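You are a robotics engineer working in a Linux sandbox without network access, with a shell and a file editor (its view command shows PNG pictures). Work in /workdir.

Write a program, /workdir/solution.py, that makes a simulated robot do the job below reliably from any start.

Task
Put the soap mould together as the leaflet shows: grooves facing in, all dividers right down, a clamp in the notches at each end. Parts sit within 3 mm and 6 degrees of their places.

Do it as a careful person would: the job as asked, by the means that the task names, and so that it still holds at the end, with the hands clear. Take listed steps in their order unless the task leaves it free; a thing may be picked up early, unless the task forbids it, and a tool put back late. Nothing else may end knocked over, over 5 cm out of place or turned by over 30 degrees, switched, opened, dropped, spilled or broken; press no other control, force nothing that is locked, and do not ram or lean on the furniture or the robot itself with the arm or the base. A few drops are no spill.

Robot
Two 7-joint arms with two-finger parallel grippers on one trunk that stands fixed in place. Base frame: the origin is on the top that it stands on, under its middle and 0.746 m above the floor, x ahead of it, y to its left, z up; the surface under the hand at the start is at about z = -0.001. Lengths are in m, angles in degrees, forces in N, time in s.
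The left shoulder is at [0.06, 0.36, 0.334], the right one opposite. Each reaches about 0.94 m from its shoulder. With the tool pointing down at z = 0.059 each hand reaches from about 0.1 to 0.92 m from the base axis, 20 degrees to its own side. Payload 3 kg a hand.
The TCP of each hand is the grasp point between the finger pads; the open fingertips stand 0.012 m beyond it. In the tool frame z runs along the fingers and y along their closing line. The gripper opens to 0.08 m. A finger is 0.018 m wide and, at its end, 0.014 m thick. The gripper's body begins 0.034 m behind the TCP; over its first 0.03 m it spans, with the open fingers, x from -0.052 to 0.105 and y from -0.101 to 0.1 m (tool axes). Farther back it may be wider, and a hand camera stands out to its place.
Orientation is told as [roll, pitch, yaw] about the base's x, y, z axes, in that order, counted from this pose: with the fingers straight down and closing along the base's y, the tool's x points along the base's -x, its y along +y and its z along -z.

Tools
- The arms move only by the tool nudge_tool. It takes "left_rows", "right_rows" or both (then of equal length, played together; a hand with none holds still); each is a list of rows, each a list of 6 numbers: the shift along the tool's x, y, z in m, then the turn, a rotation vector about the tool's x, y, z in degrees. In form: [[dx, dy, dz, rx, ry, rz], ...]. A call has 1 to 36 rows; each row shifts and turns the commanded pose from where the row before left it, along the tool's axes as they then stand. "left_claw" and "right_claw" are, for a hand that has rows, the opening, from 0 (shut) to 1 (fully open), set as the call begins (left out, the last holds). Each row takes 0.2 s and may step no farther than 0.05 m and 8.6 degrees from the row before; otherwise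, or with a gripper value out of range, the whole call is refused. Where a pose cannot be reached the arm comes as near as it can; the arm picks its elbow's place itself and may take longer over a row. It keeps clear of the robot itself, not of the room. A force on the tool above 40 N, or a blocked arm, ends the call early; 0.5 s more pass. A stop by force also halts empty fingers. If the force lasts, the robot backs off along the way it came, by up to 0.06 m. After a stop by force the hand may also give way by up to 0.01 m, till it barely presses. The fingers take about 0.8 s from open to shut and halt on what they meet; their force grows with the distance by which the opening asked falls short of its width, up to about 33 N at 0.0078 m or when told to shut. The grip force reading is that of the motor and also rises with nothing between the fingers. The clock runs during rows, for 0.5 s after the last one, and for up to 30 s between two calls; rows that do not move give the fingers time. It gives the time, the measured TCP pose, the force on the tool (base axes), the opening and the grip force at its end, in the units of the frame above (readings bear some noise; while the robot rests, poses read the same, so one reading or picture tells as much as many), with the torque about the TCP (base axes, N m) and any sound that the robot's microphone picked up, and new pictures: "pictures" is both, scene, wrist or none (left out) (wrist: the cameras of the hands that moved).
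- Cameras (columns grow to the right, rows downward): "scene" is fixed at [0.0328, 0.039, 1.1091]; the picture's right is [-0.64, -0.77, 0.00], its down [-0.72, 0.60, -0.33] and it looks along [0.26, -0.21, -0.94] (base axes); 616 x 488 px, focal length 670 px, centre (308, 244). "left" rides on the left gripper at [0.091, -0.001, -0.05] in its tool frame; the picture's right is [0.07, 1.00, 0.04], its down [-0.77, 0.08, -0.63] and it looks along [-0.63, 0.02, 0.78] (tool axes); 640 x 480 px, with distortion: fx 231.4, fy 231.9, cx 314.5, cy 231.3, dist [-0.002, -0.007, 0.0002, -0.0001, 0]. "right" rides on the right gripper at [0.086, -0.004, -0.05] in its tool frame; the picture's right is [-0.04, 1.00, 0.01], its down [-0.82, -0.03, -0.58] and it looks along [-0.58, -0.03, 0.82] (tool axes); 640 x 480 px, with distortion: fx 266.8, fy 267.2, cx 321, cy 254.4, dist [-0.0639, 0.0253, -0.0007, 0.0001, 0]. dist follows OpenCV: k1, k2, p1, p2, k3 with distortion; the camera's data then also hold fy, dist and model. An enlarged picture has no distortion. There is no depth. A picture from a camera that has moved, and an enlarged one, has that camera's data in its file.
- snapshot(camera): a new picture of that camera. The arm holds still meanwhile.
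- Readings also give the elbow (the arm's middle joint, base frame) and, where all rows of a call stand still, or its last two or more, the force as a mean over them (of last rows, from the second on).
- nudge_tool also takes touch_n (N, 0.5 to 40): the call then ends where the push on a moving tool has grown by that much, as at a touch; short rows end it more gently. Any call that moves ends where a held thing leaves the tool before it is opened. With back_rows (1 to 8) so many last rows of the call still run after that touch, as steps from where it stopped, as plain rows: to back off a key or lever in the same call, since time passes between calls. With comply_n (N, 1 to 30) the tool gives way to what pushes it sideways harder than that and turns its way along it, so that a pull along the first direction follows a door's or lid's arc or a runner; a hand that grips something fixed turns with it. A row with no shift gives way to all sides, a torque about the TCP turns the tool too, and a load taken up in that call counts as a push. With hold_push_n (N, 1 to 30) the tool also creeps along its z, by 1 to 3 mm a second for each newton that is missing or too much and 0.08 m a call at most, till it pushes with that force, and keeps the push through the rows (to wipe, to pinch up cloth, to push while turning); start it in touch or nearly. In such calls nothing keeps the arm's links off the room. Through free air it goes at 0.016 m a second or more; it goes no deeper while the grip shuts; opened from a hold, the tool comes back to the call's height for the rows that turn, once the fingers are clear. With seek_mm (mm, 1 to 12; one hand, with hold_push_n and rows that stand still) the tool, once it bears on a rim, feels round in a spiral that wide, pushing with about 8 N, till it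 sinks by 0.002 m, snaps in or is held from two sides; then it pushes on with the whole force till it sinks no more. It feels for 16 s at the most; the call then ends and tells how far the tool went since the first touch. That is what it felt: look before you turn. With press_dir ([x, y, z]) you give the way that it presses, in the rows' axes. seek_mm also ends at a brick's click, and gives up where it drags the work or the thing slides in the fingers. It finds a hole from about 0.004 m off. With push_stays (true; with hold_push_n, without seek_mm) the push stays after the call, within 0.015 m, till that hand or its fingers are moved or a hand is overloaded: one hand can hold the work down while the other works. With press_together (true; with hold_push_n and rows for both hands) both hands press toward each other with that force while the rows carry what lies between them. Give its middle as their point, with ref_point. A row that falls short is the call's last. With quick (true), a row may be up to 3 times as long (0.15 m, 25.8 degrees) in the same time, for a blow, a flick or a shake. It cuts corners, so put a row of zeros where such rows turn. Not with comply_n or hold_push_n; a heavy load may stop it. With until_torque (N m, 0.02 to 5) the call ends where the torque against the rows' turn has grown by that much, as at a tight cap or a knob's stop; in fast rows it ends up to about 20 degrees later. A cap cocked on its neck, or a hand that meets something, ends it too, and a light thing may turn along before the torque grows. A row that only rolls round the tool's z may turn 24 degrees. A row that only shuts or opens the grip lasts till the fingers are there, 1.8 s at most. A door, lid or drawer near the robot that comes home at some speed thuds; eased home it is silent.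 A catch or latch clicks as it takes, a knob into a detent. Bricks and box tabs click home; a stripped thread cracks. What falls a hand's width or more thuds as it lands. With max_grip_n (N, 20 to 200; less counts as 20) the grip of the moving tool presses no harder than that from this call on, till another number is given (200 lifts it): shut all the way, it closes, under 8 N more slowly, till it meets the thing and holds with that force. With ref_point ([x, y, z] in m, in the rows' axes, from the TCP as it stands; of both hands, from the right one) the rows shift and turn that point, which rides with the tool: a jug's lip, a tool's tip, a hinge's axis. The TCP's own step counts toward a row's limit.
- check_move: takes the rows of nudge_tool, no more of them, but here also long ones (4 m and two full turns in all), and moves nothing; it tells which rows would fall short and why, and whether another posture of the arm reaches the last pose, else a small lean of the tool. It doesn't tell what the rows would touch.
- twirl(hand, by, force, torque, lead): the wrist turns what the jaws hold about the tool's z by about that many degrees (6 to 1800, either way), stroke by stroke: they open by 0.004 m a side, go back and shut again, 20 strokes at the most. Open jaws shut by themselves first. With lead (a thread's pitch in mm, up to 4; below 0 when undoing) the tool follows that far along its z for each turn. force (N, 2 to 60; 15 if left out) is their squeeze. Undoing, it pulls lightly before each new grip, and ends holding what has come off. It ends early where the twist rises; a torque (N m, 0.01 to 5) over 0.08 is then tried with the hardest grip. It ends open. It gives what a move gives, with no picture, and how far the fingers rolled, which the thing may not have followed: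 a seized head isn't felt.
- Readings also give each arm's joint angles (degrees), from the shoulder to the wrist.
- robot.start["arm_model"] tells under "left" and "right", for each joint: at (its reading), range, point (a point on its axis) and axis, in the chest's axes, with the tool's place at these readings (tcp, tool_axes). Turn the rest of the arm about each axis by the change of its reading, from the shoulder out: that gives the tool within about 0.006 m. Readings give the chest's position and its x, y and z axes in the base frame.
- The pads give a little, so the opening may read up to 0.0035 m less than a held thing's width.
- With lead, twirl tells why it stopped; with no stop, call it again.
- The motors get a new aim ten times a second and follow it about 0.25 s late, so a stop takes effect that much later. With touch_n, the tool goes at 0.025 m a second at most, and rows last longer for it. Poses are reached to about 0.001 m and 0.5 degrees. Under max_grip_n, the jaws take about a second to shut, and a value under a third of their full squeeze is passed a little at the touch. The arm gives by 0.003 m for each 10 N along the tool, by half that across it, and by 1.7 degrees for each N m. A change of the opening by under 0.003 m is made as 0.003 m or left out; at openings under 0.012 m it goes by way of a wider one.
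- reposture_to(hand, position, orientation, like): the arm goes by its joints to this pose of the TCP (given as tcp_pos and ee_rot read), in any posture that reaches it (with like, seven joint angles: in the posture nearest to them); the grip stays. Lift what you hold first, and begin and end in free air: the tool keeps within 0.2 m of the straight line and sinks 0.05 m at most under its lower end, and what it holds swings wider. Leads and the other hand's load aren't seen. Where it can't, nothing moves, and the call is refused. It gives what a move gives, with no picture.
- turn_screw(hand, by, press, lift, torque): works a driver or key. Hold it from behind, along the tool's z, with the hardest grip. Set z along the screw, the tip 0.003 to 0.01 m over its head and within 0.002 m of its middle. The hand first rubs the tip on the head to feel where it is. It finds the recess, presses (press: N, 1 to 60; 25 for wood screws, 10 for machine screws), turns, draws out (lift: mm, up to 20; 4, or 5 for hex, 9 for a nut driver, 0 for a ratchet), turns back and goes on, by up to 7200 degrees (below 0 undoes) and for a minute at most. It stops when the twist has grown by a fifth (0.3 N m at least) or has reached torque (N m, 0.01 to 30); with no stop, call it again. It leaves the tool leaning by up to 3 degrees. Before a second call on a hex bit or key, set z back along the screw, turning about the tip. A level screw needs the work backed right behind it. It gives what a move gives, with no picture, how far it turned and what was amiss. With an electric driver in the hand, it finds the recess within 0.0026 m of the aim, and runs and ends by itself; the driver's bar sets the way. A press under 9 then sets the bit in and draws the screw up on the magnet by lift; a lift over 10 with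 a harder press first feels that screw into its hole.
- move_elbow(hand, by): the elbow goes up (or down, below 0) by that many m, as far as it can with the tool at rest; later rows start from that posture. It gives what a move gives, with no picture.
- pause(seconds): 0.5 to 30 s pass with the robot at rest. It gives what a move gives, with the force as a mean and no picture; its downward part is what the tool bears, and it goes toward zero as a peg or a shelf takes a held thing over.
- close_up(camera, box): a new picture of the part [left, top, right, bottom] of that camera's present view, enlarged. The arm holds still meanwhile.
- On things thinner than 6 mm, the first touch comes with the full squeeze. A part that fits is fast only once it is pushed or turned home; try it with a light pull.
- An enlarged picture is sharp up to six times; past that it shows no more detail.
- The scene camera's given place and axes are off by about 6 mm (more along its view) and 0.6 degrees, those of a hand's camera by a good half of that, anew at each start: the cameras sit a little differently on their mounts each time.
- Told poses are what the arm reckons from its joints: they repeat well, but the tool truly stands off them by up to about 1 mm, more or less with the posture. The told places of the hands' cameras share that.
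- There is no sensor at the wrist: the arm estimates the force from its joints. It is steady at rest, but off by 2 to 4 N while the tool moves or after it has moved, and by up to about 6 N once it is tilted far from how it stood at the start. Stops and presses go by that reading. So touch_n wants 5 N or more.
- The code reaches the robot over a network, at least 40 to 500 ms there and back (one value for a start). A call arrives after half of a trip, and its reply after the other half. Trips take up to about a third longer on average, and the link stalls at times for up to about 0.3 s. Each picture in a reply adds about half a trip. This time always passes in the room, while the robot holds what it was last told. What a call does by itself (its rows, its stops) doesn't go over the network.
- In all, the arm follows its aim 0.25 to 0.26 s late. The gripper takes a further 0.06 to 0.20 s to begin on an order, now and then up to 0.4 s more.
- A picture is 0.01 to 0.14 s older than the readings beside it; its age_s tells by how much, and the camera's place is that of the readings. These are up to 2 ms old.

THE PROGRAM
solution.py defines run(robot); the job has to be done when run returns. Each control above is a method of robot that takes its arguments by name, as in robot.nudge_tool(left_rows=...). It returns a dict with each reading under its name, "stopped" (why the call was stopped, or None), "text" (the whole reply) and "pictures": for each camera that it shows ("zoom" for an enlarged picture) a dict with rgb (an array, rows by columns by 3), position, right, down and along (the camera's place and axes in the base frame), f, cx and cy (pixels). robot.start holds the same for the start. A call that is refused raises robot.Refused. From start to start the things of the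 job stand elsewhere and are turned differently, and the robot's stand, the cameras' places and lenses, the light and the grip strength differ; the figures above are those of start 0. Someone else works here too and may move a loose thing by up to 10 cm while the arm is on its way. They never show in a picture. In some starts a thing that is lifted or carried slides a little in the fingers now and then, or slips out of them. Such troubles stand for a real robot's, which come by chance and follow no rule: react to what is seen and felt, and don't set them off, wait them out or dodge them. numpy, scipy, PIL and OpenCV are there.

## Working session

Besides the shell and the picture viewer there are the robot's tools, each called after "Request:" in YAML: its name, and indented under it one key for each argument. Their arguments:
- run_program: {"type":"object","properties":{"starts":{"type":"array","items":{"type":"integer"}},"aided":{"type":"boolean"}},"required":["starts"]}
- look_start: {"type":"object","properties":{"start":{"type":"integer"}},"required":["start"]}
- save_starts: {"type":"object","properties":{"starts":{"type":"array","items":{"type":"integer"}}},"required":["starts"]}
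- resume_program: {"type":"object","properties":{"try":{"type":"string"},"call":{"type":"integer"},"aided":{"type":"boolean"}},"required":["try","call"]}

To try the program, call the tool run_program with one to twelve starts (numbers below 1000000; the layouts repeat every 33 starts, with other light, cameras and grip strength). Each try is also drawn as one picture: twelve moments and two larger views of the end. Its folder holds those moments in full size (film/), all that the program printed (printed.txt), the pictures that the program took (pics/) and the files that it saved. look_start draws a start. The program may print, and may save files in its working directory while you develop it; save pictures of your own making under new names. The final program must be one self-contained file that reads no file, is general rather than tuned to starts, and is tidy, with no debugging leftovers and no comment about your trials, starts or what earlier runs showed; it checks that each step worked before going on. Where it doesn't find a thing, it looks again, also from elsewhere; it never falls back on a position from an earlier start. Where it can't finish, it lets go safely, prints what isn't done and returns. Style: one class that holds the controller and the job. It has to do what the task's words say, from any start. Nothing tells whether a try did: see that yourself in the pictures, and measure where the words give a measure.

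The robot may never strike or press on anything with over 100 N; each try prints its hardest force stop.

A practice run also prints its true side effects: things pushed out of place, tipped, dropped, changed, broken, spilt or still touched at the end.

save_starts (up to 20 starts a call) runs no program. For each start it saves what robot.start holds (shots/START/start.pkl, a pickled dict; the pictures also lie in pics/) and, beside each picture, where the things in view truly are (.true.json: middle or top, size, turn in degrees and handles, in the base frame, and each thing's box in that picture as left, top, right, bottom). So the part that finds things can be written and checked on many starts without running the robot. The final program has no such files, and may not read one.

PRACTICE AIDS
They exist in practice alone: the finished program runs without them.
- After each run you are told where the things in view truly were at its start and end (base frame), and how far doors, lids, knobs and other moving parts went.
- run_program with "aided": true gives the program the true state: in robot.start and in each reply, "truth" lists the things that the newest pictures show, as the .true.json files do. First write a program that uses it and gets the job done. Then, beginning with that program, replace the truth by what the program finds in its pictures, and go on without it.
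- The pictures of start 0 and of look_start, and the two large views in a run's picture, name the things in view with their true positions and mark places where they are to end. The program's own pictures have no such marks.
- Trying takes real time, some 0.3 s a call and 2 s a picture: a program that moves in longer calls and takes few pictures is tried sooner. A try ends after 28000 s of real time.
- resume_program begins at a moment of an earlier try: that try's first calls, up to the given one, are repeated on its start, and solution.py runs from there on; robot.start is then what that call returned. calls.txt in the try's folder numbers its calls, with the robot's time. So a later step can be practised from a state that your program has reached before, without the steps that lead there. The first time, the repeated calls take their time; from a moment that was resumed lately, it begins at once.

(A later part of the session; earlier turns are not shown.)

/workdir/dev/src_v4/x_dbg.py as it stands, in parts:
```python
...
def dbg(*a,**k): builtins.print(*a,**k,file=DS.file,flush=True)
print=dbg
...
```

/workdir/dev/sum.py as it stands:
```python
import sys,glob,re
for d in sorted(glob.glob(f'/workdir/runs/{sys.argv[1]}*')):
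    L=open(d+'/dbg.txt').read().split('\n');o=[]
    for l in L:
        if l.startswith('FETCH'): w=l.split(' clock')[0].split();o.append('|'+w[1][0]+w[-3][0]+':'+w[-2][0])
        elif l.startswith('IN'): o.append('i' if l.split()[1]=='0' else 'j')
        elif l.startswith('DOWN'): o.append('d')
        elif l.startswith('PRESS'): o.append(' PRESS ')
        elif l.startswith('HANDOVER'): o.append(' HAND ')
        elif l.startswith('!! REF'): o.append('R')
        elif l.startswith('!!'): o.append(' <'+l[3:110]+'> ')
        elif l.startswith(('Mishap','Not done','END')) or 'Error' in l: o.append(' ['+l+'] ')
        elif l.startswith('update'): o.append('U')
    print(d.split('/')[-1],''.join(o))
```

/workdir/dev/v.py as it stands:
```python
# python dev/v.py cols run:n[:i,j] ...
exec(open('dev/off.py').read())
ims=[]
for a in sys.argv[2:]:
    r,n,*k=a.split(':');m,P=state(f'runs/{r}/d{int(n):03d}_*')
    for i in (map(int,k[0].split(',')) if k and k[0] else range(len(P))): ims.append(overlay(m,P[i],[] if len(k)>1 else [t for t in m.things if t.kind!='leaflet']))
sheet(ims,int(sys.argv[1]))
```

Request:
run_program:
  starts: [82,83,84,85,87,89]
  aided: true

```text
start 82: the program ran to its end; ended at 701 s after 569 calls; force stops 0; side effects: none; picture: runs/031_start82/film.png
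truly, at the start (base frame, m): soap mould base middle [0.292, -0.034, 0.015], turned -171.0 degrees; long wall middle [0.271, 0.291, 0.031], turned 98.0 degrees; end wall middle [0.312, -0.2, 0.027], turned 8.0 degrees; mould clamp middle [0.352, -0.387, 0.02], turned 92.0 degrees; long wall middle [0.221, 0.284, 0.031], turned -82.0 degrees; end wall middle [0.318, -0.239, 0.027], turned -172.0 degrees; mould clamp middle [0.355, -0.495, 0.015], turned -115.0 degrees; long divider middle [0.328, 0.29, 0.032], turned -82.0 degrees; cross divider middle [0.323, -0.276, 0.032], turned 8.0 degrees; cross divider middle [0.328, -0.311, 0.032], turned 8.0 degrees; cross divider middle [0.333, -0.347, 0.032], turned 8.0 degrees; mould leaflet middle [0.544, 0.02, 0.128], turned -82.0 degrees; carboy pump middle [0.925, 0.03, 0.257], slid to -0.0 (shut 0.0, open 0.03); mould parts board middle [0.315, -0.014, 0.007], turned -82.0 degrees
truly, at the end (base frame, m): soap mould base middle [0.292, -0.034, 0.015], turned -171.0 degrees; long wall middle [0.281, 0.032, 0.042], turned -171.0 degrees; end wall middle [0.196, -0.05, 0.045], turned -81.0 degrees; mould clamp middle [0.407, -0.016, 0.06], turned 10.0 degrees; long wall middle [0.303, -0.101, 0.042], turned 9.0 degrees; end wall middle [0.387, -0.019, 0.047], turned 99.0 degrees; mould clamp middle [0.176, -0.053, 0.058], turned 10.0 degrees; long divider middle [0.292, -0.034, 0.051], turned -171.0 degrees; cross divider middle [0.338, -0.027, 0.051], turned 100.0 degrees; cross divider middle [0.245, -0.042, 0.05], turned -80.0 degrees; cross divider middle [0.292, -0.035, 0.051], turned 100.0 degrees
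truly, parts that move: carboy pump slides from 0 (shut) to 30 (open) mm: -0 at the start, -0 to -0 on the way, -0 at the end

start 83: the program ran to its end; ended at 932 s after 713 calls; force stops 0; side effects: none; picture: runs/031_start83/film.png
truly, at the start (base frame, m): soap mould base middle [0.329, -0.094, 0.013], turned -78.0 degrees; long wall middle [0.282, 0.207, 0.028], turned 102.0 degrees; end wall middle [0.352, -0.275, 0.024], turned 13.0 degrees; mould clamp middle [0.409, -0.471, 0.017], turned -61.0 degrees; long wall middle [0.235, 0.197, 0.028], turned -78.0 degrees; end wall middle [0.367, -0.312, 0.024], turned -168.0 degrees; mould clamp middle [0.416, -0.585, 0.007], turned 96.0 degrees; long divider middle [0.338, 0.21, 0.029], turned -68.0 degrees; cross divider middle [0.374, -0.347, 0.029], turned 12.0 degrees; cross divider middle [0.382, -0.382, 0.029], turned 12.0 degrees; cross divider middle [0.39, -0.416, 0.029], turned 12.0 degrees; mould leaflet middle [0.574, -0.04, 0.125], turned -78.0 degrees; mould parts board middle [0.348, -0.09, 0.004], turned -78.0 degrees; carboy pump middle [0.969, 0.002, 0.255], slid to -0.0 (shut 0.0, open 0.03)
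truly, at the end (base frame, m): soap mould base middle [0.329, -0.094, 0.013], turned -78.0 degrees; long wall middle [0.393, -0.08, 0.04], turned 102.0 degrees; end wall middle [0.349, -0.188, 0.044], turned 13.0 degrees; mould clamp middle [0.354, -0.207, 0.057], turned -77.0 degrees; long wall middle [0.264, -0.109, 0.04], turned -77.0 degrees; end wall middle [0.309, -0.001, 0.044], turned -168.0 degrees; mould clamp middle [0.304, 0.019, 0.057], turned 103.0 degrees; long divider middle [0.329, -0.094, 0.049], turned -77.0 degrees; cross divider middle [0.339, -0.139, 0.049], turned 13.0 degrees; cross divider middle [0.319, -0.049, 0.049], turned 13.0 degrees; cross divider middle [0.329, -0.094, 0.049], turned 13.0 degrees
truly, parts that move: carboy pump slides from 0 (shut) to 30 (open) mm: -0 at the start, -0 to -0 on the way, -0 at the end

start 84: the program ran to its end; ended at 937 s after 572 calls; force stops 0; side effects: none; picture: runs/031_start84/film.png
truly, at the start (base frame, m): soap mould base middle [0.262, -0.075, 0.014], turned -91.0 degrees; long wall middle [0.278, 0.239, 0.028], turned 89.0 degrees; end wall middle [0.241, -0.241, 0.024], turned 0.0 degrees; mould clamp middle [0.259, -0.43, 0.018], turned 101.0 degrees; long wall middle [0.229, 0.239, 0.028], turned -91.0 degrees; end wall middle [0.24, -0.28, 0.024], turned 179.0 degrees; mould clamp middle [0.236, -0.537, 0.012], turned -151.0 degrees; long divider middle [0.333, 0.228, 0.029], turned -91.0 degrees; cross divider middle [0.24, -0.316, 0.029], turned -1.0 degrees; cross divider middle [0.239, -0.351, 0.029], turned -1.0 degrees; cross divider middle [0.239, -0.386, 0.029], turned -1.0 degrees; mould leaflet middle [0.505, -0.066, 0.126], turned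 -91.0 degrees; carboy pump middle [0.892, -0.113, 0.255], slid to -0.0 (shut 0.0, open 0.03); mould parts board middle [0.273, -0.062, 0.005], turned -91.0 degrees
truly, at the end (base frame, m): soap mould base middle [0.262, -0.075, 0.014], turned -91.0 degrees; long wall middle [0.197, -0.074, 0.04], turned -91.0 degrees; end wall middle [0.26, -0.17, 0.044], turned -1.0 degrees; mould clamp middle [0.259, -0.19, 0.057], turned 89.0 degrees; long wall middle [0.327, -0.076, 0.04], turned 88.0 degrees; end wall middle [0.265, 0.02, 0.044], turned 179.0 degrees; mould clamp middle [0.265, 0.039, 0.057], turned -91.0 degrees; long divider middle [0.262, -0.075, 0.049], turned -92.0 degrees; cross divider middle [0.261, -0.121, 0.049], turned 179.0 degrees; cross divider middle [0.263, -0.029, 0.049], turned -1.0 degrees; cross divider middle [0.262, -0.075, 0.049], turned -1.0 degrees
truly, parts that move: carboy pump slides from 0 (shut) to 30 (open) mm: -0 at the start, -0 to -0 on the way, -0 at the end; lantern button slides from 0 (shut) to 5 (open) mm: -0 at the start, -0 to -0 on the way, -0 at the end

start 85: the program ran to its end; ended at 687 s after 556 calls; force stops 0; side effects: none; picture: runs/031_start85/film.png
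truly, at the start (base frame, m): soap mould base middle [0.286, -0.046, 0.013], turned 176.0 degrees; long wall middle [0.295, 0.312, 0.029], turned 95.0 degrees; end wall middle [0.306, -0.177, 0.025], turned 5.0 degrees; mould clamp middle [0.299, -0.376, 0.013], turned 95.0 degrees; long wall middle [0.246, 0.308, 0.029], turned -85.0 degrees; end wall middle [0.309, -0.217, 0.025], turned -175.0 degrees; mould clamp middle [0.312, -0.475, 0.013], turned -168.0 degrees; long divider middle [0.352, 0.307, 0.03], turned -85.0 degrees; cross divider middle [0.312, -0.253, 0.03], turned 5.0 degrees; cross divider middle [0.324, -0.282, 0.03], turned 5.0 degrees; cross divider middle [0.318, -0.324, 0.03], turned 5.0 degrees; mould leaflet middle [0.551, 0.026, 0.126], turned -85.0 degrees; carboy pump middle [0.936, 0.007, 0.255], slid to -0.0 (shut 0.0, open 0.03); mould parts board middle [0.32, 0.007, 0.005], turned -85.0 degrees
truly, at the end (base frame, m): soap mould base middle [0.286, -0.046, 0.013], turned 176.0 degrees; long wall middle [0.289, 0.02, 0.04], turned 176.0 degrees; end wall middle [0.381, -0.053, 0.044], turned 86.0 degrees; mould clamp middle [0.169, -0.037, 0.055], turned -4.0 degrees; long wall middle [0.281, -0.113, 0.039], turned -4.0 degrees; end wall middle [0.189, -0.039, 0.042], turned -94.0 degrees; mould clamp middle [0.401, -0.054, 0.057], turned 176.0 degrees; long divider middle [0.285, -0.046, 0.048], turned -4.0 degrees; cross divider middle [0.285, -0.046, 0.048], turned 86.0 degrees; cross divider middle [0.332, -0.049, 0.049], turned 86.0 degrees; cross divider middle [0.238, -0.043, 0.048], turned 86.0 degrees
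truly, parts that move: carboy pump slides from 0 (shut) to 30 (open) mm: -0 at the start, -0 to -0 on the way, -0 at the end

start 87: the program ran to its end; ended at 617 s after 541 calls; force stops 0; side effects: none; picture: runs/031_start87/film.png
truly, at the start (base frame, m): soap mould base middle [0.317, 0.108, 0.011], turned -94.0 degrees; long wall middle [0.348, 0.405, 0.026], turned 87.0 degrees; end wall middle [0.291, -0.078, 0.022], turned -3.0 degrees; mould clamp middle [0.287, -0.273, 0.015], turned 89.0 degrees; long wall middle [0.299, 0.408, 0.026], turned -93.0 degrees; end wall middle [0.288, -0.118, 0.022], turned 177.0 degrees; mould clamp middle [0.281, -0.363, 0.01], turned -176.0 degrees; long divider middle [0.403, 0.392, 0.027], turned -93.0 degrees; cross divider middle [0.286, -0.154, 0.027], turned -3.0 degrees; cross divider middle [0.284, -0.189, 0.027], turned -3.0 degrees; cross divider middle [0.282, -0.225, 0.027], turned -3.0 degrees; mould leaflet middle [0.562, 0.088, 0.123], turned -93.0 degrees; lantern button middle [0.792, -0.51, 0.156], slid to -0.0 (shut 0.0, open 0.005); rechargeable lantern middle [0.84, -0.54, 0.225], turned -122.0 degrees; carboy pump middle [0.954, -0.002, 0.252], slid to -0.0 (shut 0.0, open 0.03); mould parts board middle [0.331, 0.101, 0.002], turned -93.0 degrees
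truly, at the end (base frame, m): soap mould base middle [0.317, 0.108, 0.011], turned -94.0 degrees; long wall middle [0.383, 0.103, 0.037], turned 86.0 degrees; end wall middle [0.31, 0.012, 0.041], turned -4.0 degrees; mould clamp middle [0.309, -0.007, 0.054], turned 86.0 degrees; long wall middle [0.251, 0.113, 0.037], turned -94.0 degrees; end wall middle [0.324, 0.204, 0.041], turned 176.0 degrees; mould clamp middle [0.325, 0.223, 0.054], turned 85.0 degrees; long divider middle [0.317, 0.108, 0.046], turned 86.0 degrees; cross divider middle [0.314, 0.062, 0.046], turned 176.0 degrees; cross divider middle [0.317, 0.108, 0.046], turned 176.0 degrees; cross divider middle [0.32, 0.154, 0.046], turned -4.0 degrees
truly, parts that move: lantern button slides from 0 (shut) to 5 (open) mm: -0 at the start, -0 to -0 on the way, -0 at the end; carboy pump slides from 0 (shut) to 30 (open) mm: -0 at the start, -0 to -0 on the way, -0 at the end; emergency lamp crank turns from 0 (shut) to 360 (open) degrees: 0 at the start, 0 to 0 on the way, 0 at the end

start 89: the program ran to its end; ended at 903 s after 695 calls; force stops 0; side effects: none; picture: runs/031_start89/film.png
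truly, at the start (base frame, m): soap mould base middle [0.283, -0.068, 0.014], turned -92.0 degrees; long wall middle [0.289, 0.236, 0.028], turned 97.0 degrees; end wall middle [0.316, -0.232, 0.024], turned 7.0 degrees; mould clamp middle [0.357, -0.436, 0.018], turned -111.0 degrees; long wall middle [0.242, 0.231, 0.028], turned -83.0 degrees; end wall middle [0.32, -0.269, 0.024], turned -173.0 degrees; mould clamp middle [0.281, -0.484, 0.013], turned 100.0 degrees; long divider middle [0.343, 0.233, 0.029], turned -83.0 degrees; cross divider middle [0.325, -0.304, 0.029], turned 7.0 degrees; cross divider middle [0.329, -0.338, 0.029], turned 7.0 degrees; cross divider middle [0.333, -0.372, 0.029], turned 7.0 degrees; mould leaflet middle [0.553, -0.027, 0.127], turned -83.0 degrees; carboy pump middle [0.938, -0.03, 0.256], slid to -0.0 (shut 0.0, open 0.03); mould parts board middle [0.323, -0.055, 0.005], turned -83.0 degrees
truly, at the end (base frame, m): soap mould base middle [0.283, -0.068, 0.014], turned -92.0 degrees; long wall middle [0.346, -0.07, 0.04], turned 88.0 degrees; end wall middle [0.285, 0.024, 0.043], turned 179.0 degrees; mould clamp middle [0.286, 0.043, 0.056], turned -91.0 degrees; long wall middle [0.219, -0.067, 0.04], turned -92.0 degrees; end wall middle [0.28, -0.16, 0.043], turned -1.0 degrees; mould clamp middle [0.28, -0.18, 0.056], turned 88.0 degrees; long divider middle [0.282, -0.069, 0.048], turned -92.0 degrees; cross divider middle [0.284, -0.024, 0.048], turned 179.0 degrees; cross divider middle [0.283, -0.068, 0.048], turned -1.0 degrees; cross divider middle [0.281, -0.113, 0.048], turned 179.0 degrees
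truly, parts that move: carboy pump slides from 0 (shut) to 30 (open) mm: -0 at the start, -0 to -0 on the way, -0 at the end
```

```bash
cd /workdir && python dev/sum.py 031
```

```text
031_start82 |lw:rid|lw:ridddd|ew:lid|ew:lid|ld:rid|cd:lijd|cd:lijd|cd:lijd|cc:rij|cc:rijU [END real 1063 cpu 73 call 569 OK [0.9 1. ]] 
031_start83 |lw:rid|lw:r <123 nudge_tool stopped in row 5 (right hand): the held thing left the tool; the commanded pose is now the m>  [Mishap: the long wall has slipped out of the fingers] UU|lw:rid|ew:lid|ew:lid|ld:r <284 nudge_tool stopped in row 4 (right hand): the held thing left the tool; the commanded pose is now the m>  [Mishap: the long divider has slipped out of the fingers] UU|ld:ridddd|cd:l <385 nudge_tool stopped in row 5 (left hand): the held thing left the tool; the commanded pose is now the me>  [Mishap: the cross divider has slipped out of the fingers] UU|cd:r <426 nudge_tool stopped in row 4 (right hand): the held thing left the tool; the commanded pose is now the m>  [Mishap: the cross divider has slipped out of the fingers] UU|cd:lijd|cd:rijd|cd:rijd|cc:rij|cc:rijU [END real 1292 cpu 85 call 713 OK [1.2 0.5]] 
031_start84 |lw:rid|lw:rid|ew:lid|ew:lid|ld:rid|cd:lijd|cd:lijd|cd:rijd|cc:rij|cc:rijU [END real 1350 cpu 95 call 572 OK [1.5 0.7]] 
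031_start85 |lw:rid|lw:rid|ew:lid|ew:lid|ld:rid|cd:lijd|cd:lijd|cd:lijd|cc:rij|cc:lijU [END real 1067 cpu 75 call 556 OK [1.4 1. ]] 
031_start87 |lw:rid|lw:rid|ew:lid|ew:rid|ld:lid|cd:lijd|cd:lijd|cd:lijd|cc:lij|cc:lijU [END real 945 cpu 74 call 541 OK [0.8 0.9]] 
031_start89 |lw:rid|lw:rRRiid|ew:lid|ew:lid|ld:rid|cd:lijd|cd:lijd|cd:lijd|cc:rij|cc:rijU PRESS U PRESS U PRESS UU PRESS U PRESS UU [END real 1225 cpu 94 call 695 OK [1.3 0.6]] 
```

```bash
cd /workdir && grep -n -A22 'FETCH long wall' runs/031_start82/dbg.txt | tail -n 22 | cut -c1-190; echo; grep -E 'DOWN|SEAT' runs/031_start83/dbg.txt | sed -n 9,14p; echo; grep -A22 'REFUSED' runs/031_start89/dbg.txt | cut -c1-250; echo; tail -n 22 runs/031_start89/dbg.txt | cut -c1-700
```

```text
51-grasp 8 right long wall 0.74 84.0 [0.2 -0.1 -0.3 | -0.2 -0.0 -0.0]
52-  grip [71.5 0.0 18.9 | 0.0 10.0 0.0] 0 short [-0.1 0.3 -0.3 | 0.1 0.2 0.4]
53-  width 0.012 0.0119 31.9 [0.8, -0.5, 0.1]
54-  pull 0.1 [ 0.8 -0.6 -1.6]
55-   m 9 75 0 70 inhand [0.5 -0.5 -0.7 | -0.7 -0.4 -0.0] miss [-0.6 0.0 0.1 | 0.0 0.0 -0.1] F [[0.6, 0.3, -0.8]] 
56-   m 10 73 0 76 inhand [-0.1 0.2 -0.0 | 0.4 0.1 -0.1] miss [0.4 -0.2 -0.3 | -0.1 -0.1 -0.1] F [[-1.3, 1.2, -0.9]] 
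57-over 0 [[0.2, 0.3, 0.3], [0.2, 0.0, -0.0]] 
58-   m 11 64 0 74 inhand [0.0 -0.0 -0.3 | 0.0 -0.1 -0.0] miss [-0.8 -0.0 0.5 | 0.0 0.0 0.1] F [[-0.7, 1.4, -1.2]] 
59-IN   0 0 [[0.6, 0.3, -3.8], [0.6, 0.2, -4.1]] 
60-   m 12 63 0 74 inhand [-0.0 0.0 0.2 | 0.2 0.1 0.0] miss [0.6 0.3 -0.2 | 0.0 0.2 0.0] F [[-0.4, 1.7, -0.5]] 
61-DOWN 0.0 [[-0.2, 0.1, 1.7], [-0.2, 0.5, 0.1]]
62-   m 13 65 0 75 inhand [0.0 -0.0 0.1 | 0.1 0.1 0.0] miss [0.1 0.3 -0.7 | -0.2 0.1 -0.1] F [[0.1, 1.6, 1.1]] 
63-DOWN 0.0 [[-0.2, 0.6, 2.0], [-0.2, -0.1, 0.2]]
64-   m 14 59 0 74 inhand [-0.2 -0.0 0.6 | -0.2 0.4 -0.0] miss [-0.1 0.1 -0.4 | 0.2 0.2 0.2] F [[0.2, 1.7, 2.9]] 
65-DOWN 0.0 [[-0.1, -0.1, 2.4], [-0.1, 0.5, -0.1]]
66-   m 15 67 0 75 inhand [-0.2 0.1 0.5 | 0.1 0.5 -0.0] miss [-0.3 0.3 -0.5 | 0.1 -0.2 -0.1] F [[-0.4, 3.4, 3.1]] 
67-DOWN 0.0 [[-0.1, 0.8, 1.6], [-0.1, -0.4, -0.0]]
68-   m 16 66 0 71 inhand [0.1 0.2 -0.9 | 0.2 -0.2 0.2] miss [-0.1 -0.1 0.2 | -0.0 -0.0 0.0] F [] 
69-SEAT True [[0.1, 0.6, 0.2], [0.1, 0.3, -0.5]]
70-FETCH end wall left 2.5 clock 245.7 real 325 cpu 43 call 179
71-grasp 17 left end wall 0.84 41.5 [0.3 -0.1 -0.0 | 0.3 -0.0 -0.0]
72-  grip [0.0 0.0 13.9 | 0.0 0.0 0.0] 0 short [0.2 -0.1 -0.6 | -0.1 0.0 -0.1]

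DOWN 0.0 [[-0.7, 0.9, 1.5], [-0.7, -0.7, 1.1]]
DOWN 0.0 [[0.4, -0.8, 0.8], [0.4, -0.0, 1.5]]
DOWN 0.0 [[0.2, -0.6, 1.1], [0.2, -0.1, 1.7]]
DOWN 0.0 [[0.2, -0.9, 0.9], [0.2, -0.1, 1.8]]
SEAT True [[0.7, -1.2, 0.3], [0.7, 0.2, 1.4]]
DOWN 0.0 [[-0.6, 0.1, 0.4], [-0.6, -0.1, -0.1]]

!! REFUSED reposture_to it found no way there; nothing moved
    right [45.0, 26.0, 27.0, 119.0, -13.0, 30.0, -197.0] -> [73.0, 10.0, -23.0, 144.0, -151.0, -21.0, -64.0] other [-1.0, -36.0, -34.0, 146.0, -21.0, 66.0, -21.0] [ 0.22  -0.066  0.115] [ 67.  83.  98. 108. 118. 146. 152. 140.]
!! REFUSED reposture_to it found no way there; nothing moved
    right [58.0, 18.0, 3.0, 132.0, -82.0, 5.0, -131.0] -> [73.0, 10.0, -23.0, 144.0, -151.0, -21.0, -64.0] other [-1.0, -36.0, -34.0, 146.0, -21.0, 66.0, -21.0] [ 0.22  -0.066  0.115] [112. 119. 131. 146. 158. 152. 146. 140.]
   m 10 54 0 77 inhand [-0.6 -0.1 -0.0 | -0.6 0.2 0.1] miss [-0.4 0.5 0.5 | -0.2 0.0 0.2] F [[-1.8, -1.0, 0.5]] 
   m 11 57 62 75 inhand [0.0 -0.0 -0.0 | -0.1 0.0 -0.0] miss [0.8 0.2 -0.1 | 0.4 -0.3 -0.2] F [[-0.1, 0.3, -0.1]] 
over 0 [[0.4, 0.1, 0.1], [0.4, 0.2, 0.3]] 
   m 12 51 65 73 inhand [0.1 0.3 -0.1 | 0.7 -0.6 -0.2] miss [0.3 0.7 -0.7 | -0.5 -0.1 0.2] F [[2.2, 1.7, 2.8]] 
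IN   0 0 [[0.4, 2.2, -4.8], [0.4, -0.5, -1.7]] 
   m 13 66 71 75 inhand [0.1 0.0 -0.0 | -0.1 -0.2 0.0] miss [-0.4 -0.2 -0.4 | 0.4 0.2 0.1] F [[-0.5, 0.1, -1.5]] 
over 0 [[0.1, -1.6, -1.0], [0.1, 0.7, 0.4]] 
   m 14 59 50 72 inhand [0.1 -0.1 -0.2 | 0.0 -0.0 0.1] miss [-0.3 -0.0 0.1 | 0.1 0.3 -0.0] F [[0.6, 0.3, -0.5]] 
IN   0 1 [[0.0, -0.3, -3.0], [0.0, -0.5, -4.3]] 
   m 15 55 41 73 inhand [-0.2 0.0 0.2 | 0.0 0.1 0.0] miss [-0.0 -0.4 0.0 | 0.2 -0.2 0.1] F [[-0.5, 0.7, 0.3]] stopped in row 4 
DOWN 0.0 [[0.2, -0.2, -0.1], [0.2, -0.5, 0.2]]
   m 16 55 78 74 inhand [0.1 -0.1 -0.2 | -0.0 0.0 -0.1] miss [-0.1 -0.1 0.4 | -0.1 -0.1 -0.1] F [] 
SEAT True [[0.3, -0.2, -0.2], [0.3, -0.7, 0.0]]
FETCH end wall left 4.5 clock 215.0 real 294 cpu 41 call 176
grasp 17 left end wall 0.74 41.5 [-0.3 0.5 -0.1 | -0.1 0.0 -0.1]
  grip [0.0 0.0 19.8 | 0.0 0.0 180.0] 0 short [0.4 0.5 -0.5 | -0.2 0.1 -0.0]
  width 0.0089 0.0094 32.1 [0.9, -0.2, -0.7]
  pull -0.7 [ 1.9  0.8 -3.2]
   m 18 74 73 73 77 inhand [-0.0 0.5 0.3 | 0.7 -0.2 -0.1] miss [0.2 0.0 0.1 | -0.3 -0.1 0.3] F [[1.5, 1.7, -0.7]] 
   m 19 72 78 74 78 inhand [0.0 0.0 -0.0 | 0.0 -0.0 -0.1] miss [-0.1 0.2 0.1 | 0.2 0.4 -0.2] F [[2.4, 0.4, -2.0]] 
over 0 [[0.2, -0.2, -0.4], [0.2, 0.1, 0.5]] ([127.6, 0.4, -0.1], [0.4, 0.0, 19.8])

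   m 72 68 0 89 79 77 91 0 0 86 0 86 inhand [0.1 1.0 -4.9 | 0.1 -0.3 -0.8] miss [-0.3 0.1 0.3 | 0.0 0.0 0.0] F [] 
SEAT True [[-0.3, -0.1, -0.4], [-0.3, -0.5, -0.1]]
update 73 6 base:47/300 end wa:78/170 end wa:79/172 long w:70/365 long w:62/347 long d:70/293 cross :85/180 cross :86/177 clamp:73/213 cross :87/181 clamp:72/198
  choose base [910, -41, -23, -28]
PRESS long wall left [0.0024 0.0014] real 981 cpu 73 call 557
update 74 6 base:43/397 end wa:71/169 end wa:72/163 long w:72/381 long w:64/326 long d:76/290 cross :85/172 cross :85/168 clamp:69/208 cross :86/180 clamp:72/186
  choose base [883, -6, 5, 1]
PRESS long wall left [0.0023 0.0013] real 1026 cpu 77 call 580
update 75 6 base:52/383 end wa:70/147 end wa:69/160 long w:71/376 long w:66/334 long d:76/284 cross :86/174 cross :85/166 clamp:67/216 cross :87/167 clamp:75/184
PRESS clamp left [ 0.0015 -0.0003] real 1065 cpu 79 call 602
update 76 6 base:50/340 end wa:60/153 end wa:77/162 long w:70/348 long w:69/332 long d:67/297 cross :87/180 cross :87/182 clamp:69/209 cross :88/186 clamp:70/214
update 77 6 base:49/380 end wa:75/172 end wa:75/168 long w:69/386 long w:65/344 long d:70/297 cross :88/178 cross :85/168 clamp:69/211 cross :89/178 clamp:74/196
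  choose base [911, -7, -13, -4]
PRESS clamp left [ 0.0018 -0.0007] real 1119 cpu 84 call 636
update 78 6 base:53/380 end wa:72/168 end wa:65/162 long w:72/360 long w:64/338 long d:70/290 cross :87/190 cross :84/170 clamp:68/206 cross :88/182 clamp:69/188
PRESS cross divider left [0.0015 0.0003] real 1159 cpu 86 call 658
update 79 6 base:49/360 end wa:76/165 end wa:67/166 long w:70/382 long w:66/346 long d:71/292 cross :86/165 cross :84/167 clamp:73/221 cross :87/172 clamp:71/192
  choose base [890, -23, -28, 13]
update 80 6 base:45/379 end wa:75/156 end wa:80/161 long w:72/376 long w:70/348 long d:75/282 cross :86/169 cross :84/164 clamp:75/207 cross :87/167 clamp:73/202
  choose base [908, -26, -5, -33]
base None; leaflet None; end wall [-0.6 -0.3 0.7 | -0.2 -0.5 0.1]; end wall [0.2 -0.0 0.2 | -0.0 0.5 0.1]; long wall [-0.0 -0.3 -0.3 | -0.0 -0.0 -0.1]; long wall [0.5 0.1 0.9 | -0.2 0.1 -0.1]; long divider [-0.2 -0.3 0.6 | 0.4 -0.1 0.0]; cross divider [-0.2 -0.0 0.6 | 0.0 -0.5 0.2]; cross divider [-0.5 0.6 0.7 | 0.0 -0.5 0.5]; clamp [0.2 -0.8 0.3 | -1.6 0.6 -0.2]; cross divider [0.1 0.2 0.5 | 0.1 0.5 0.2]; clamp [-0.1 0.3 0.7 | -1.3 -0.5 0.0]; The mould is put together.
END real 1225 cpu 94 call 695 OK [1.3 0.6]
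```

```bash
cd /workdir && export OPENBLAS_NUM_THREADS=1 && python dev/v.py 2 031_start89:74:0,2 031_start89:74:0,2: && cat src/d_fit.py; head -n 3 runs/031_start89/dbg.txt; grep -A3 '^scale' runs/031_start89/dbg.txt
```

```text
    # ---------------------------------------------------------------- fitting things to pictures

    def camera(self, picture):
        return where(picture.tool) @ self.mount[picture.hand].local

    def project(self, picture, places, points):
        """Columns, rows and depths of a thing's points for each of its poses, and which lie in the picture."""
        relative = np.moveaxis(inv(self.camera(picture)) @ places, -2, 0)[:3].astype(points.dtype)
        x, y, depth = relative[..., :3] @ points.T + relative[..., 3:]
        zoom = picture.focal / np.maximum(depth, 1e-3)
        column, row = x * zoom + float(picture.centre[0]), y * zoom + float(picture.centre[1])
        height, width, _ = picture.rgb.shape
        return column, row, depth, (column > 3) & (column < width - 4) & (row > 3) & (row < height - 4) & (depth > 0.02)

    def hidden(self, points, eye, hands, things):
        """Which points are behind a thing or a hand, seen from the eye."""
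        covered = np.zeros(len(points), bool)
        for thing in things:
            shape = self.shapes[thing.kind]
            covered |= crosses(points, eye, where(thing), shape.low, shape.high)
        for tool, opening in hands:
            inner = opening / MM / 2
            boxes = [((-24, -104, -140), (24, 104, -35)), ((-55, -55, -290), (55, 55, -110))]
            for near, far, back, front in ((0, 16, -12, 11), (0, 23, -26, -12), (6, 28, -40, -26)):
                boxes += [((-11, inner + near, back), (11, inner + far, front)),
                          ((-11, -inner - far, back), (11, -inner - near, front))]
            for low, high in np.array(boxes) * MM:
                covered |= crosses(points, eye, tool, low[None], high[None])
        return covered

    def trace(self, picture, thing, columns, covariance):
        """For each visible piece of a thing's edges: how it moves with the unknowns, and the picture's edges near it."""
        shape, place, camera = self.shapes[thing.kind], where(thing), self.camera(picture)
        sight = carry(inv(place), camera[:3, 3]) - shape.middle
        a, b = (sight * shape.face1).sum(1), (sight * shape.face2).sum(1)
        outline = (a > 0) != (b > 0)
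        bulge = unit(np.where(outline[:, None], abs(b)[:, None] * shape.face1 + abs(a)[:, None] * shape.face2,
                              shape.face1 + shape.face2))
        outward = shape.face1 + shape.face2
        middle = shape.middle + np.where(shape.convex, BEVEL, -BEVEL)[:, None] * MM * (bulge - outward)
        column, row, depth, inside = (each.reshape(2, -1) for each in
                                      self.project(picture, place, np.r_[middle - shape.arm, middle + shape.arm]))
        ends = np.dstack([column, row])
        seen = np.flatnonzero(inside.all(0) & (norm(ends[1] - ends[0], axis=1) > 2) & (depth[0] < 0.6)
                              & np.where(shape.convex, (a > 0) | (b > 0), (a > 0) & (b > 0)))
        if len(seen):
            probes = np.vstack([(shape.middle + 0.0002 * outward + end * shape.arm)[seen] for end in (-0.8, 0.8)])
            others = [other for other in self.things if other is not thing]
            covered = self.hidden(carry(place, probes), camera[:3, 3], picture.hands, others + [thing])
            seen = seen[~covered.reshape(2, -1).any(0)]
        if not len(seen):
            return None
        ends, pixel = ends[:, seen], depth[:, seen].mean(0) / picture.focal
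        normal = unit(ends[1] - ends[0]) @ [[0, 1], [-1, 0]]
        points = carry(place, middle[seen])
        slope = np.c_[normal, -(normal * (ends.mean(0) - picture.centre)).sum(1) / picture.focal]
        pixel = pixel / norm(slope, axis=1)
        across = unit(slope) @ camera[:3, :3].T
        rows = np.zeros((len(seen), len(covariance)))
        rows[:, 0] = (across * (points - place[:3, 3])).sum(1)
        movers = [(node, where(node), 1) for node in lineage(thing)]
        for node, axes, sign in movers + [(picture.tool, where(picture.tool), -1), (self.mount[picture.hand], camera, -1)]:
            if node.key in columns:
                lever = np.cross(points - axes[:3, 3], across)
                rows[:, columns[node.key]] += sign * np.c_[across @ axes[:3, :3], lever @ axes[:3, :3]]

        doubt = np.sqrt(abs((rows @ covariance * rows).sum(1)))
        span = np.minimum((3 * doubt + 0.001) / pixel + 3, 120)
        steps = np.arange(-int(span.max()), int(span.max()) + 1)
        lattice = np.linspace(ends[0], ends[1], 10, axis=1)[:, :, None] + normal[:, None, None] * steps[:, None]
        profile = cv2.remap(picture.rgb, lattice.reshape(-1, len(steps), 2).astype(np.float32), None, cv2.INTER_LINEAR,
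                            borderMode=cv2.BORDER_REPLICATE).reshape(len(seen), 10, len(steps), 3).mean(1)
        change = norm(gaussian_filter1d(profile, 1.0, axis=1, order=1), axis=2)
        left, mid, right = change[:, :-2], change[:, 1:-1], change[:, 2:]
        contrast = mid / (profile[:, 1:-1].mean(2) + 25) * (mid >= left) * (mid > right) * (abs(steps[1:-1]) < span[:, None])
        offset = steps[1:-1] + np.clip(0.5 * (left - right) / (left - 2 * mid + right - 1e-9), -1, 1)
        best = np.argsort(-contrast, axis=1)[:, :5]
        contrast = np.take_along_axis(contrast, best, 1)
        sharp = outline[seen] & ((outward[seen] @ place[2, :3] > -0.5) | (thing in self.held.values()))
        return Record(rows=rows, peaks=np.take_along_axis(offset, best, 1) * pixel[:, None], piece=seen,
                      strength=contrast ** 2 / (contrast ** 2 + 0.06 ** 2), weight=np.where(sharp, 1, 0.5),
                      blur=np.hypot(0.6 * pixel, np.where(sharp, 0.2, 0.4) * MM))

    @staticmethod
    def pool(traces):
        traces = [vars(trace) for trace in traces if trace]
        return traces and Record(**{key: np.asfortranarray(np.concatenate([trace[key] for trace in traces])) for key in traces[0]})

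    @staticmethod
    def agreement(trace, shift, widen=1.0):
        """How well each edge found agrees with its piece, when that is shifted across the line of sight."""
        return trace.strength * np.exp(-0.5 * ((trace.peaks - shift[..., None]) / (widen * trace.blur[:, None])) ** 2)

    def settle(self, trace, rows, step, prior):
        """Robust least squares from a first guess, for unknowns of unit variance about the prior."""
        for widen in (2.5, 2, 1.5, 1.5, 1, 1):
            agreement = self.agreement(trace, rows @ step, widen)
            best = agreement.max(1)
            peaks = np.take_along_axis(trace.peaks, agreement.argmax(1)[:, None], 1)[:, 0]
            weighted = rows.T * (best / (best + 0.3) / trace.blur ** 2)
            information = weighted @ rows + np.eye(len(step))
            step = np.linalg.solve(information, weighted @ peaks + prior)
        score = trace.weight @ self.agreement(trace, rows @ step).max(1) - 0.5 * ((step - prior) ** 2).sum()
        return score, step, information

    def match(self, trace, rows, count=160):
        """The step of the unknowns that fits most edges, from chains of edges paired at random."""
        sizes, basis = np.linalg.eigh(rows.T @ rows)
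        basis = basis[:, ::-1][:, :int(np.clip((sizes > (1.5 * MM) ** 2).sum(), 3, 14))]
        reduced, each = rows @ basis, np.arange(count)
        steps, spread = np.zeros((count, basis.shape[1])), np.tile(np.eye(basis.shape[1]), (count, 1, 1))
        appeal = trace.weight * trace.strength[:, 0] + 1e-6
        for _ in range(basis.shape[1] + 10):
            picks = self.random.choice(len(rows), (count, 5), p=appeal / appeal.sum())
            pulls = reduced[picks] @ spread
            doubts = (pulls * reduced[picks]).sum(2)
            chosen = (doubts * self.random.random(doubts.shape)).argmax(1)
            pick, pull = picks[each, chosen], pulls[each, chosen]
            variance = doubts[each, chosen] + trace.blur[pick] ** 2
            miss = trace.peaks[pick] - (reduced[pick] * steps).sum(1)[:, None]
            odds = trace.strength[pick] * np.exp(-0.5 * miss ** 2 / variance[:, None]) / self.random.exponential(size=miss.shape)
            gain = pull * ((odds.max(1) > 0.05) / variance)[:, None]
            steps += gain * miss[each, odds.argmax(1)][:, None]
            spread -= gain[:, :, None] * pull[:, None]
        scores = np.array([self.agreement(trace, reduced @ step, 2).max(1) @ trace.weight - step @ step / 2 for step in steps])
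        zero = np.zeros(rows.shape[1])
        guesses = [zero] + [basis @ steps[i] for i in np.argsort(-scores)[:4]]
        return max((self.settle(trace, rows, guess, zero) for guess in guesses), key=lambda result: result[0])

    def fit(self, pictures, things, calibrate=False, cameras=True):
        """Moves things (and the cameras) to where their edges fit the pictures, and notes how well they do."""
        nodes = [node for thing in things for node in lineage(thing)]
        nodes += [picture.tool for picture in pictures] * cameras + list(self.mount.values()) * calibrate
        nodes = list({node.key: node for node in nodes}.values())
        columns = {node.key: slice(1 + 6 * i, 7 + 6 * i) for i, node in enumerate(nodes)}
        prior = np.concatenate([[0.015 if calibrate else 1e-7]] + [node.slack for node in nodes])
        covariance, total = np.diag(prior ** 2), np.zeros(len(prior))

        def advance(step):
            total[:] += step
            for node in nodes:
                node.local = node.local @ twist(step[columns[node.key]])
            if calibrate:
                self.set_scale(self.scale * (1 + step[0]))

        def judge(thing, trace, step):
            """The edges across a thing count apart, as the long ones still fit when it has slid lengthwise."""
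            support = trace.weight * self.agreement(trace, trace.rows @ step, 1.3).max(1)
            across = self.shapes[thing.kind].arm[trace.piece, 0] == 0
            thing.seen = trace.weight.sum()
            mean = support.sum() / thing.seen
            thing.quality = min(mean, 0.08 + (support[across].sum() + 3 * mean) / (trace.weight[across].sum() + 3))
            thing.evidence = support.sum() - 0.4 * thing.seen

        for thing in things:
            thing.seen = thing.quality = thing.evidence = 0
            trace = self.pool(self.trace(picture, thing, columns, covariance) for picture in pictures)
            if trace:
                root = np.linalg.cholesky(covariance)
                _, step, information = self.match(trace, trace.rows @ root)
                judge(thing, trace, root @ step)
                if thing.quality > 0.2:
                    advance(root @ step)
                    covariance = root @ inv(information) @ root.T
        for _ in range(2):
            traces = [(thing, self.pool(self.trace(picture, thing, columns, covariance) for picture in pictures))
                      for thing in things if thing.quality > 0.2]
            joint = self.pool(trace for _, trace in traces)
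            if joint:
                _, step, information = self.settle(joint, joint.rows * prior, 0 * prior, -total / prior)
                for thing, trace in traces:
                    if trace:
                        judge(thing, trace, step * prior)
                advance(step * prior)
                covariance = inv(information) * np.outer(prior, prior)

    def choose(self, pictures, things, places):
        """Fits things with the first of them at each of several poses, and keeps what the pictures bear out best."""
        start, results = [thing.local for thing in things], []

        def set_all(poses):
            for thing, local in zip(things, poses):
                thing.local = local

        for place in places:
            set_all(start)
            hang(things[0], things[0].parent, place)
            self.fit(pictures, things, cameras=False)
            results.append((sum(thing.evidence for thing in things), [thing.local for thing in things]))
        dbg('  choose', things[0].kind, [round(r[0]) for r in results])  #DBG
        set_all(max(results, key=lambda result: result[0])[1])
        self.fit(pictures, things, cameras=False)

base [0.48 0.11 0.04 0.48 0.05 0.13] (np.float64(0.666213846397011), np.float64(3635.5), 'err[0.6 1.0 -1.4 | 0.1 -0.0 0.1]')
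leaflet [0.65 0.08 0.08 0.65 0.19 0.28] (np.float64(0.7769083119261506), np.float64(534.0), 'err[0.9 1.2 -2.8 | 0.2 -0.1 179.8]')
  choose end wall [215, 152]
scale 0.9448144319690994 [ 0.6 -2.  -0.9  4.6  1.4 -0.5] [ 0.5  0.6  2.5 -1.9  1.9  0.8]
   base 0.7 err[0.2 0.6 -0.4 | 0.0 -0.0 0.1]
   leaflet 0.78 err[0.9 1.2 -2.8 | 0.2 -0.1 179.8]
   end wall 0.77 err[-0.0 -0.1 0.1 | -0.2 0.1 -0.2]
```

View /workdir/dev/a.png

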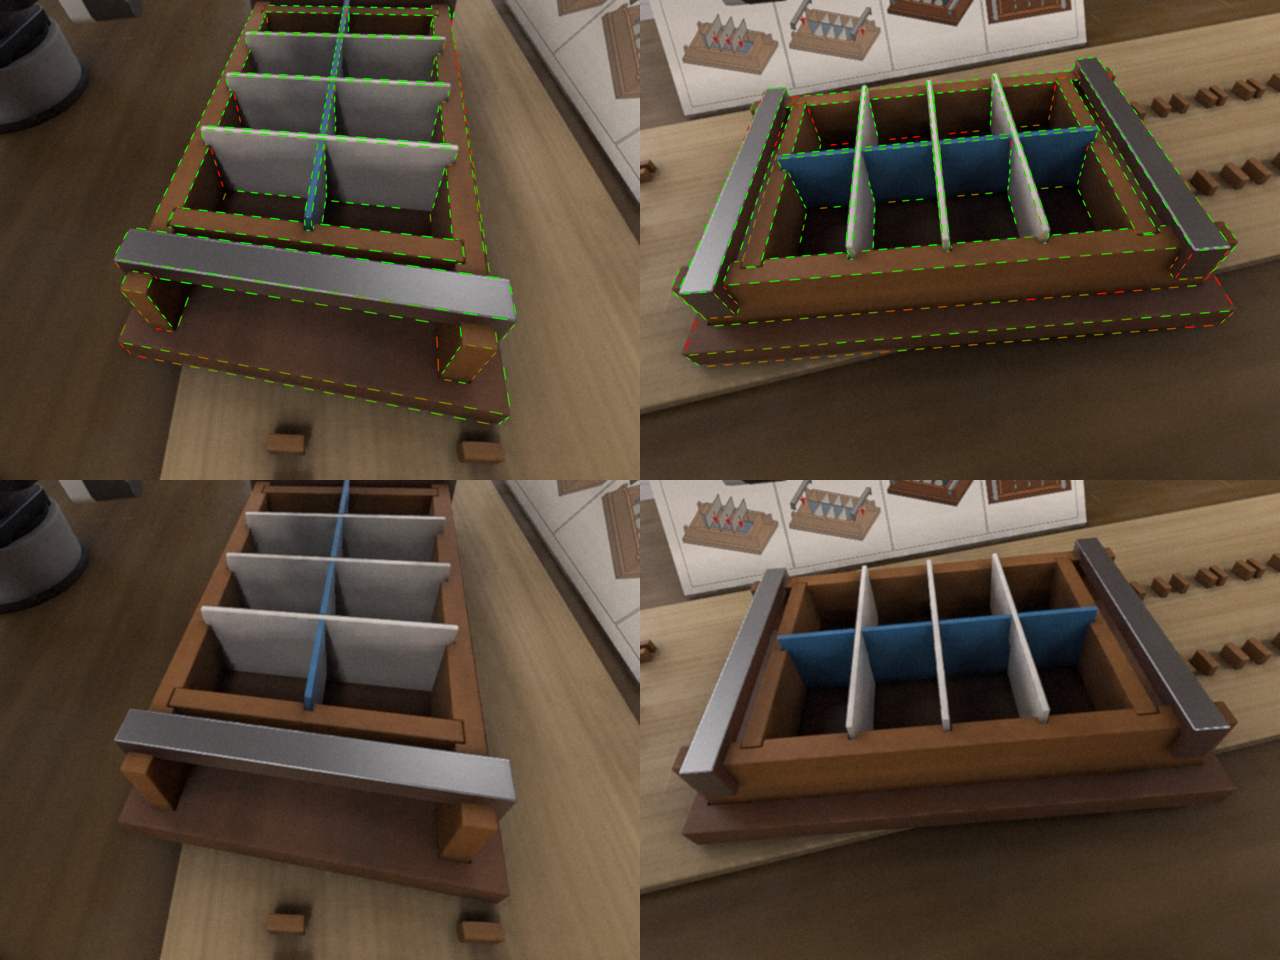

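```bash
cd /workdir && python - <<'E'
import glob,re
for d in sorted(glob.glob('runs/02[36]*')+glob.glob('runs/03*')):
    try: L=open(d+'/dbg.txt').read().split('\n')
    except: continue
    b=[];p=[];g=[];u=[]
    for l in L:
        if l.startswith('   m '):
            q=list(map(int,l.split('inhand')[0].split()[2:]))
            if len(q)<=3: b.append(q[0])
            p.append(q[-1])
        if l.startswith('grasp'): g.append(float(l.split('[')[0].split()[-2]))
        if l.startswith('update'): u+= [int(a) for a,s in re.findall(r'base:(\d+)/(\d+)',l) if int(s)>150]
    print(d[5:],'base',min(b,default=0),'held',sorted(p)[:2],'sight',sorted(g)[:2],'upd',min(u,default=0), L[0][5:75])
E
```

```text
023_start39 base 78 held [75, 77] sight [0.09, 0.75] upd 43 [0.59 0.11 0.06 0.59 0.11 0.09] (np.float64(0.7554118788045763), np.fl
023_start45 base 61 held [70, 74] sight [0.05, 0.38] upd 51 [0.36 0.58 0.07 0.58 0.3  0.27] (np.float64(0.7583394278873073), np.fl
023_start55 base 62 held [29, 40] sight [0.2, 0.71] upd 45 [0.6  0.6  0.6  0.61 0.6  0.12] (np.float64(0.7684826099881945), np.fl
023_start60 base 66 held [64, 65] sight [0.64, 0.77] upd 58 [0.59 0.12 0.59 0.59 0.59 0.14] (np.float64(0.7488944898364973), np.fl
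023_start61 base 55 held [74, 74] sight [0.77, 0.77] upd 60 [0.6  0.55 0.34 0.6  0.26 0.6 ] (np.float64(0.7507989169465045), np.fl
023_start63 base 59 held [70, 72] sight [0.02, 0.73] upd 29 [0.58 0.38 0.12 0.58 0.13 0.11] (np.float64(0.7467268349092444), np.fl
026_start69 base 62 held [69, 70] sight [0.67, 0.72] upd 60 [0.59 0.41 0.2  0.59 0.06 0.06] (np.float64(0.7541333119875444), np.fl
026_start70 base 57 held [68, 69] sight [0.72, 0.81] upd 53 [0.53 0.44 0.04 0.53 0.13 0.53] (np.float64(0.7168466354436818), np.fl
026_start73 base 58 held [68, 71] sight [0.02, 0.73] upd 64 [0.57 0.57 0.08 0.57 0.37 0.06] (np.float64(0.7435668489184833), np.fl
026_start74 base 68 held [67, 69] sight [0.65, 0.69] upd 49 [0.48 0.05 0.48 0.05 0.48 0.48] (np.float64(0.6701086965639131), np.fl
026_start76 base 62 held [70, 70] sight [0.67, 0.74] upd 53 [0.48 0.07 0.64 0.64 0.52 0.07] (np.float64(0.8023679361342858), np.fl
026_start79 base 58 held [70, 71] sight [0.69, 0.78] upd 55 [0.05 0.61 0.24 0.61 0.13 0.41] (np.float64(0.7837346211978946), np.fl
030_start105 base 71 held [71, 74] sight [0.09, 0.68] upd 61 [0.61 0.61 0.05 0.61 0.06 0.25] (np.float64(0.7386375797136202), np.fl
030_start109 base 71 held [73, 75] sight [0.67, 0.73] upd 60 [0.59 0.14 0.12 0.59 0.38 0.59] (np.float64(0.7719627565826781), np.fl
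030_start112 base 63 held [64, 64] sight [0.73, 0.76] upd 0 [0.41 0.31 0.14 0.6  0.07 0.1 ] (np.float64(0.4876848135056337), np.fl
030_start77 base 67 held [71, 73] sight [0.7, 0.76] upd 61 [0.44 0.62 0.63 0.63 0.63 0.1 ] (np.float64(0.7898458920704233), np.fl
030_start80 base 53 held [69, 69] sight [0.65, 0.74] upd 47 [0.33 0.06 0.05 0.56 0.56 0.12] (np.float64(0.7230052804675249), np.fl
030_start81 base 71 held [71, 71] sight [0.62, 0.74] upd 66 [0.57 0.05 0.06 0.57 0.06 0.14] (np.float64(0.7297430620309113), np.fl
031_start82 base 59 held [66, 70] sight [0.67, 0.68] upd 51 [0.5  0.5  0.07 0.5  0.14 0.5 ] (np.float64(0.6908592107434202), np.fl
031_start83 base 57 held [69, 70] sight [0.76, 0.77] upd 59 [0.55 0.55 0.07 0.55 0.08 0.55] (np.float64(0.7136917828695185), np.fl
031_start84 base 60 held [67, 68] sight [0.74, 0.75] upd 59 [0.54 0.54 0.06 0.54 0.06 0.54] (np.float64(0.7190442433069896), np.fl
031_start85 base 57 held [69, 72] sight [0.74, 0.81] upd 63 [0.6  0.06 0.04 0.6  0.12 0.06] (np.float64(0.7611942245923503), np.fl
031_start87 base 66 held [63, 69] sight [0.65, 0.68] upd 54 [0.52 0.52 0.09 0.52 0.52 0.1 ] (np.float64(0.7132534122759303), np.fl
031_start89 base 51 held [66, 66] sight [0.73, 0.74] upd 43 [0.48 0.11 0.04 0.48 0.05 0.13] (np.float64(0.666213846397011), np.flo
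```

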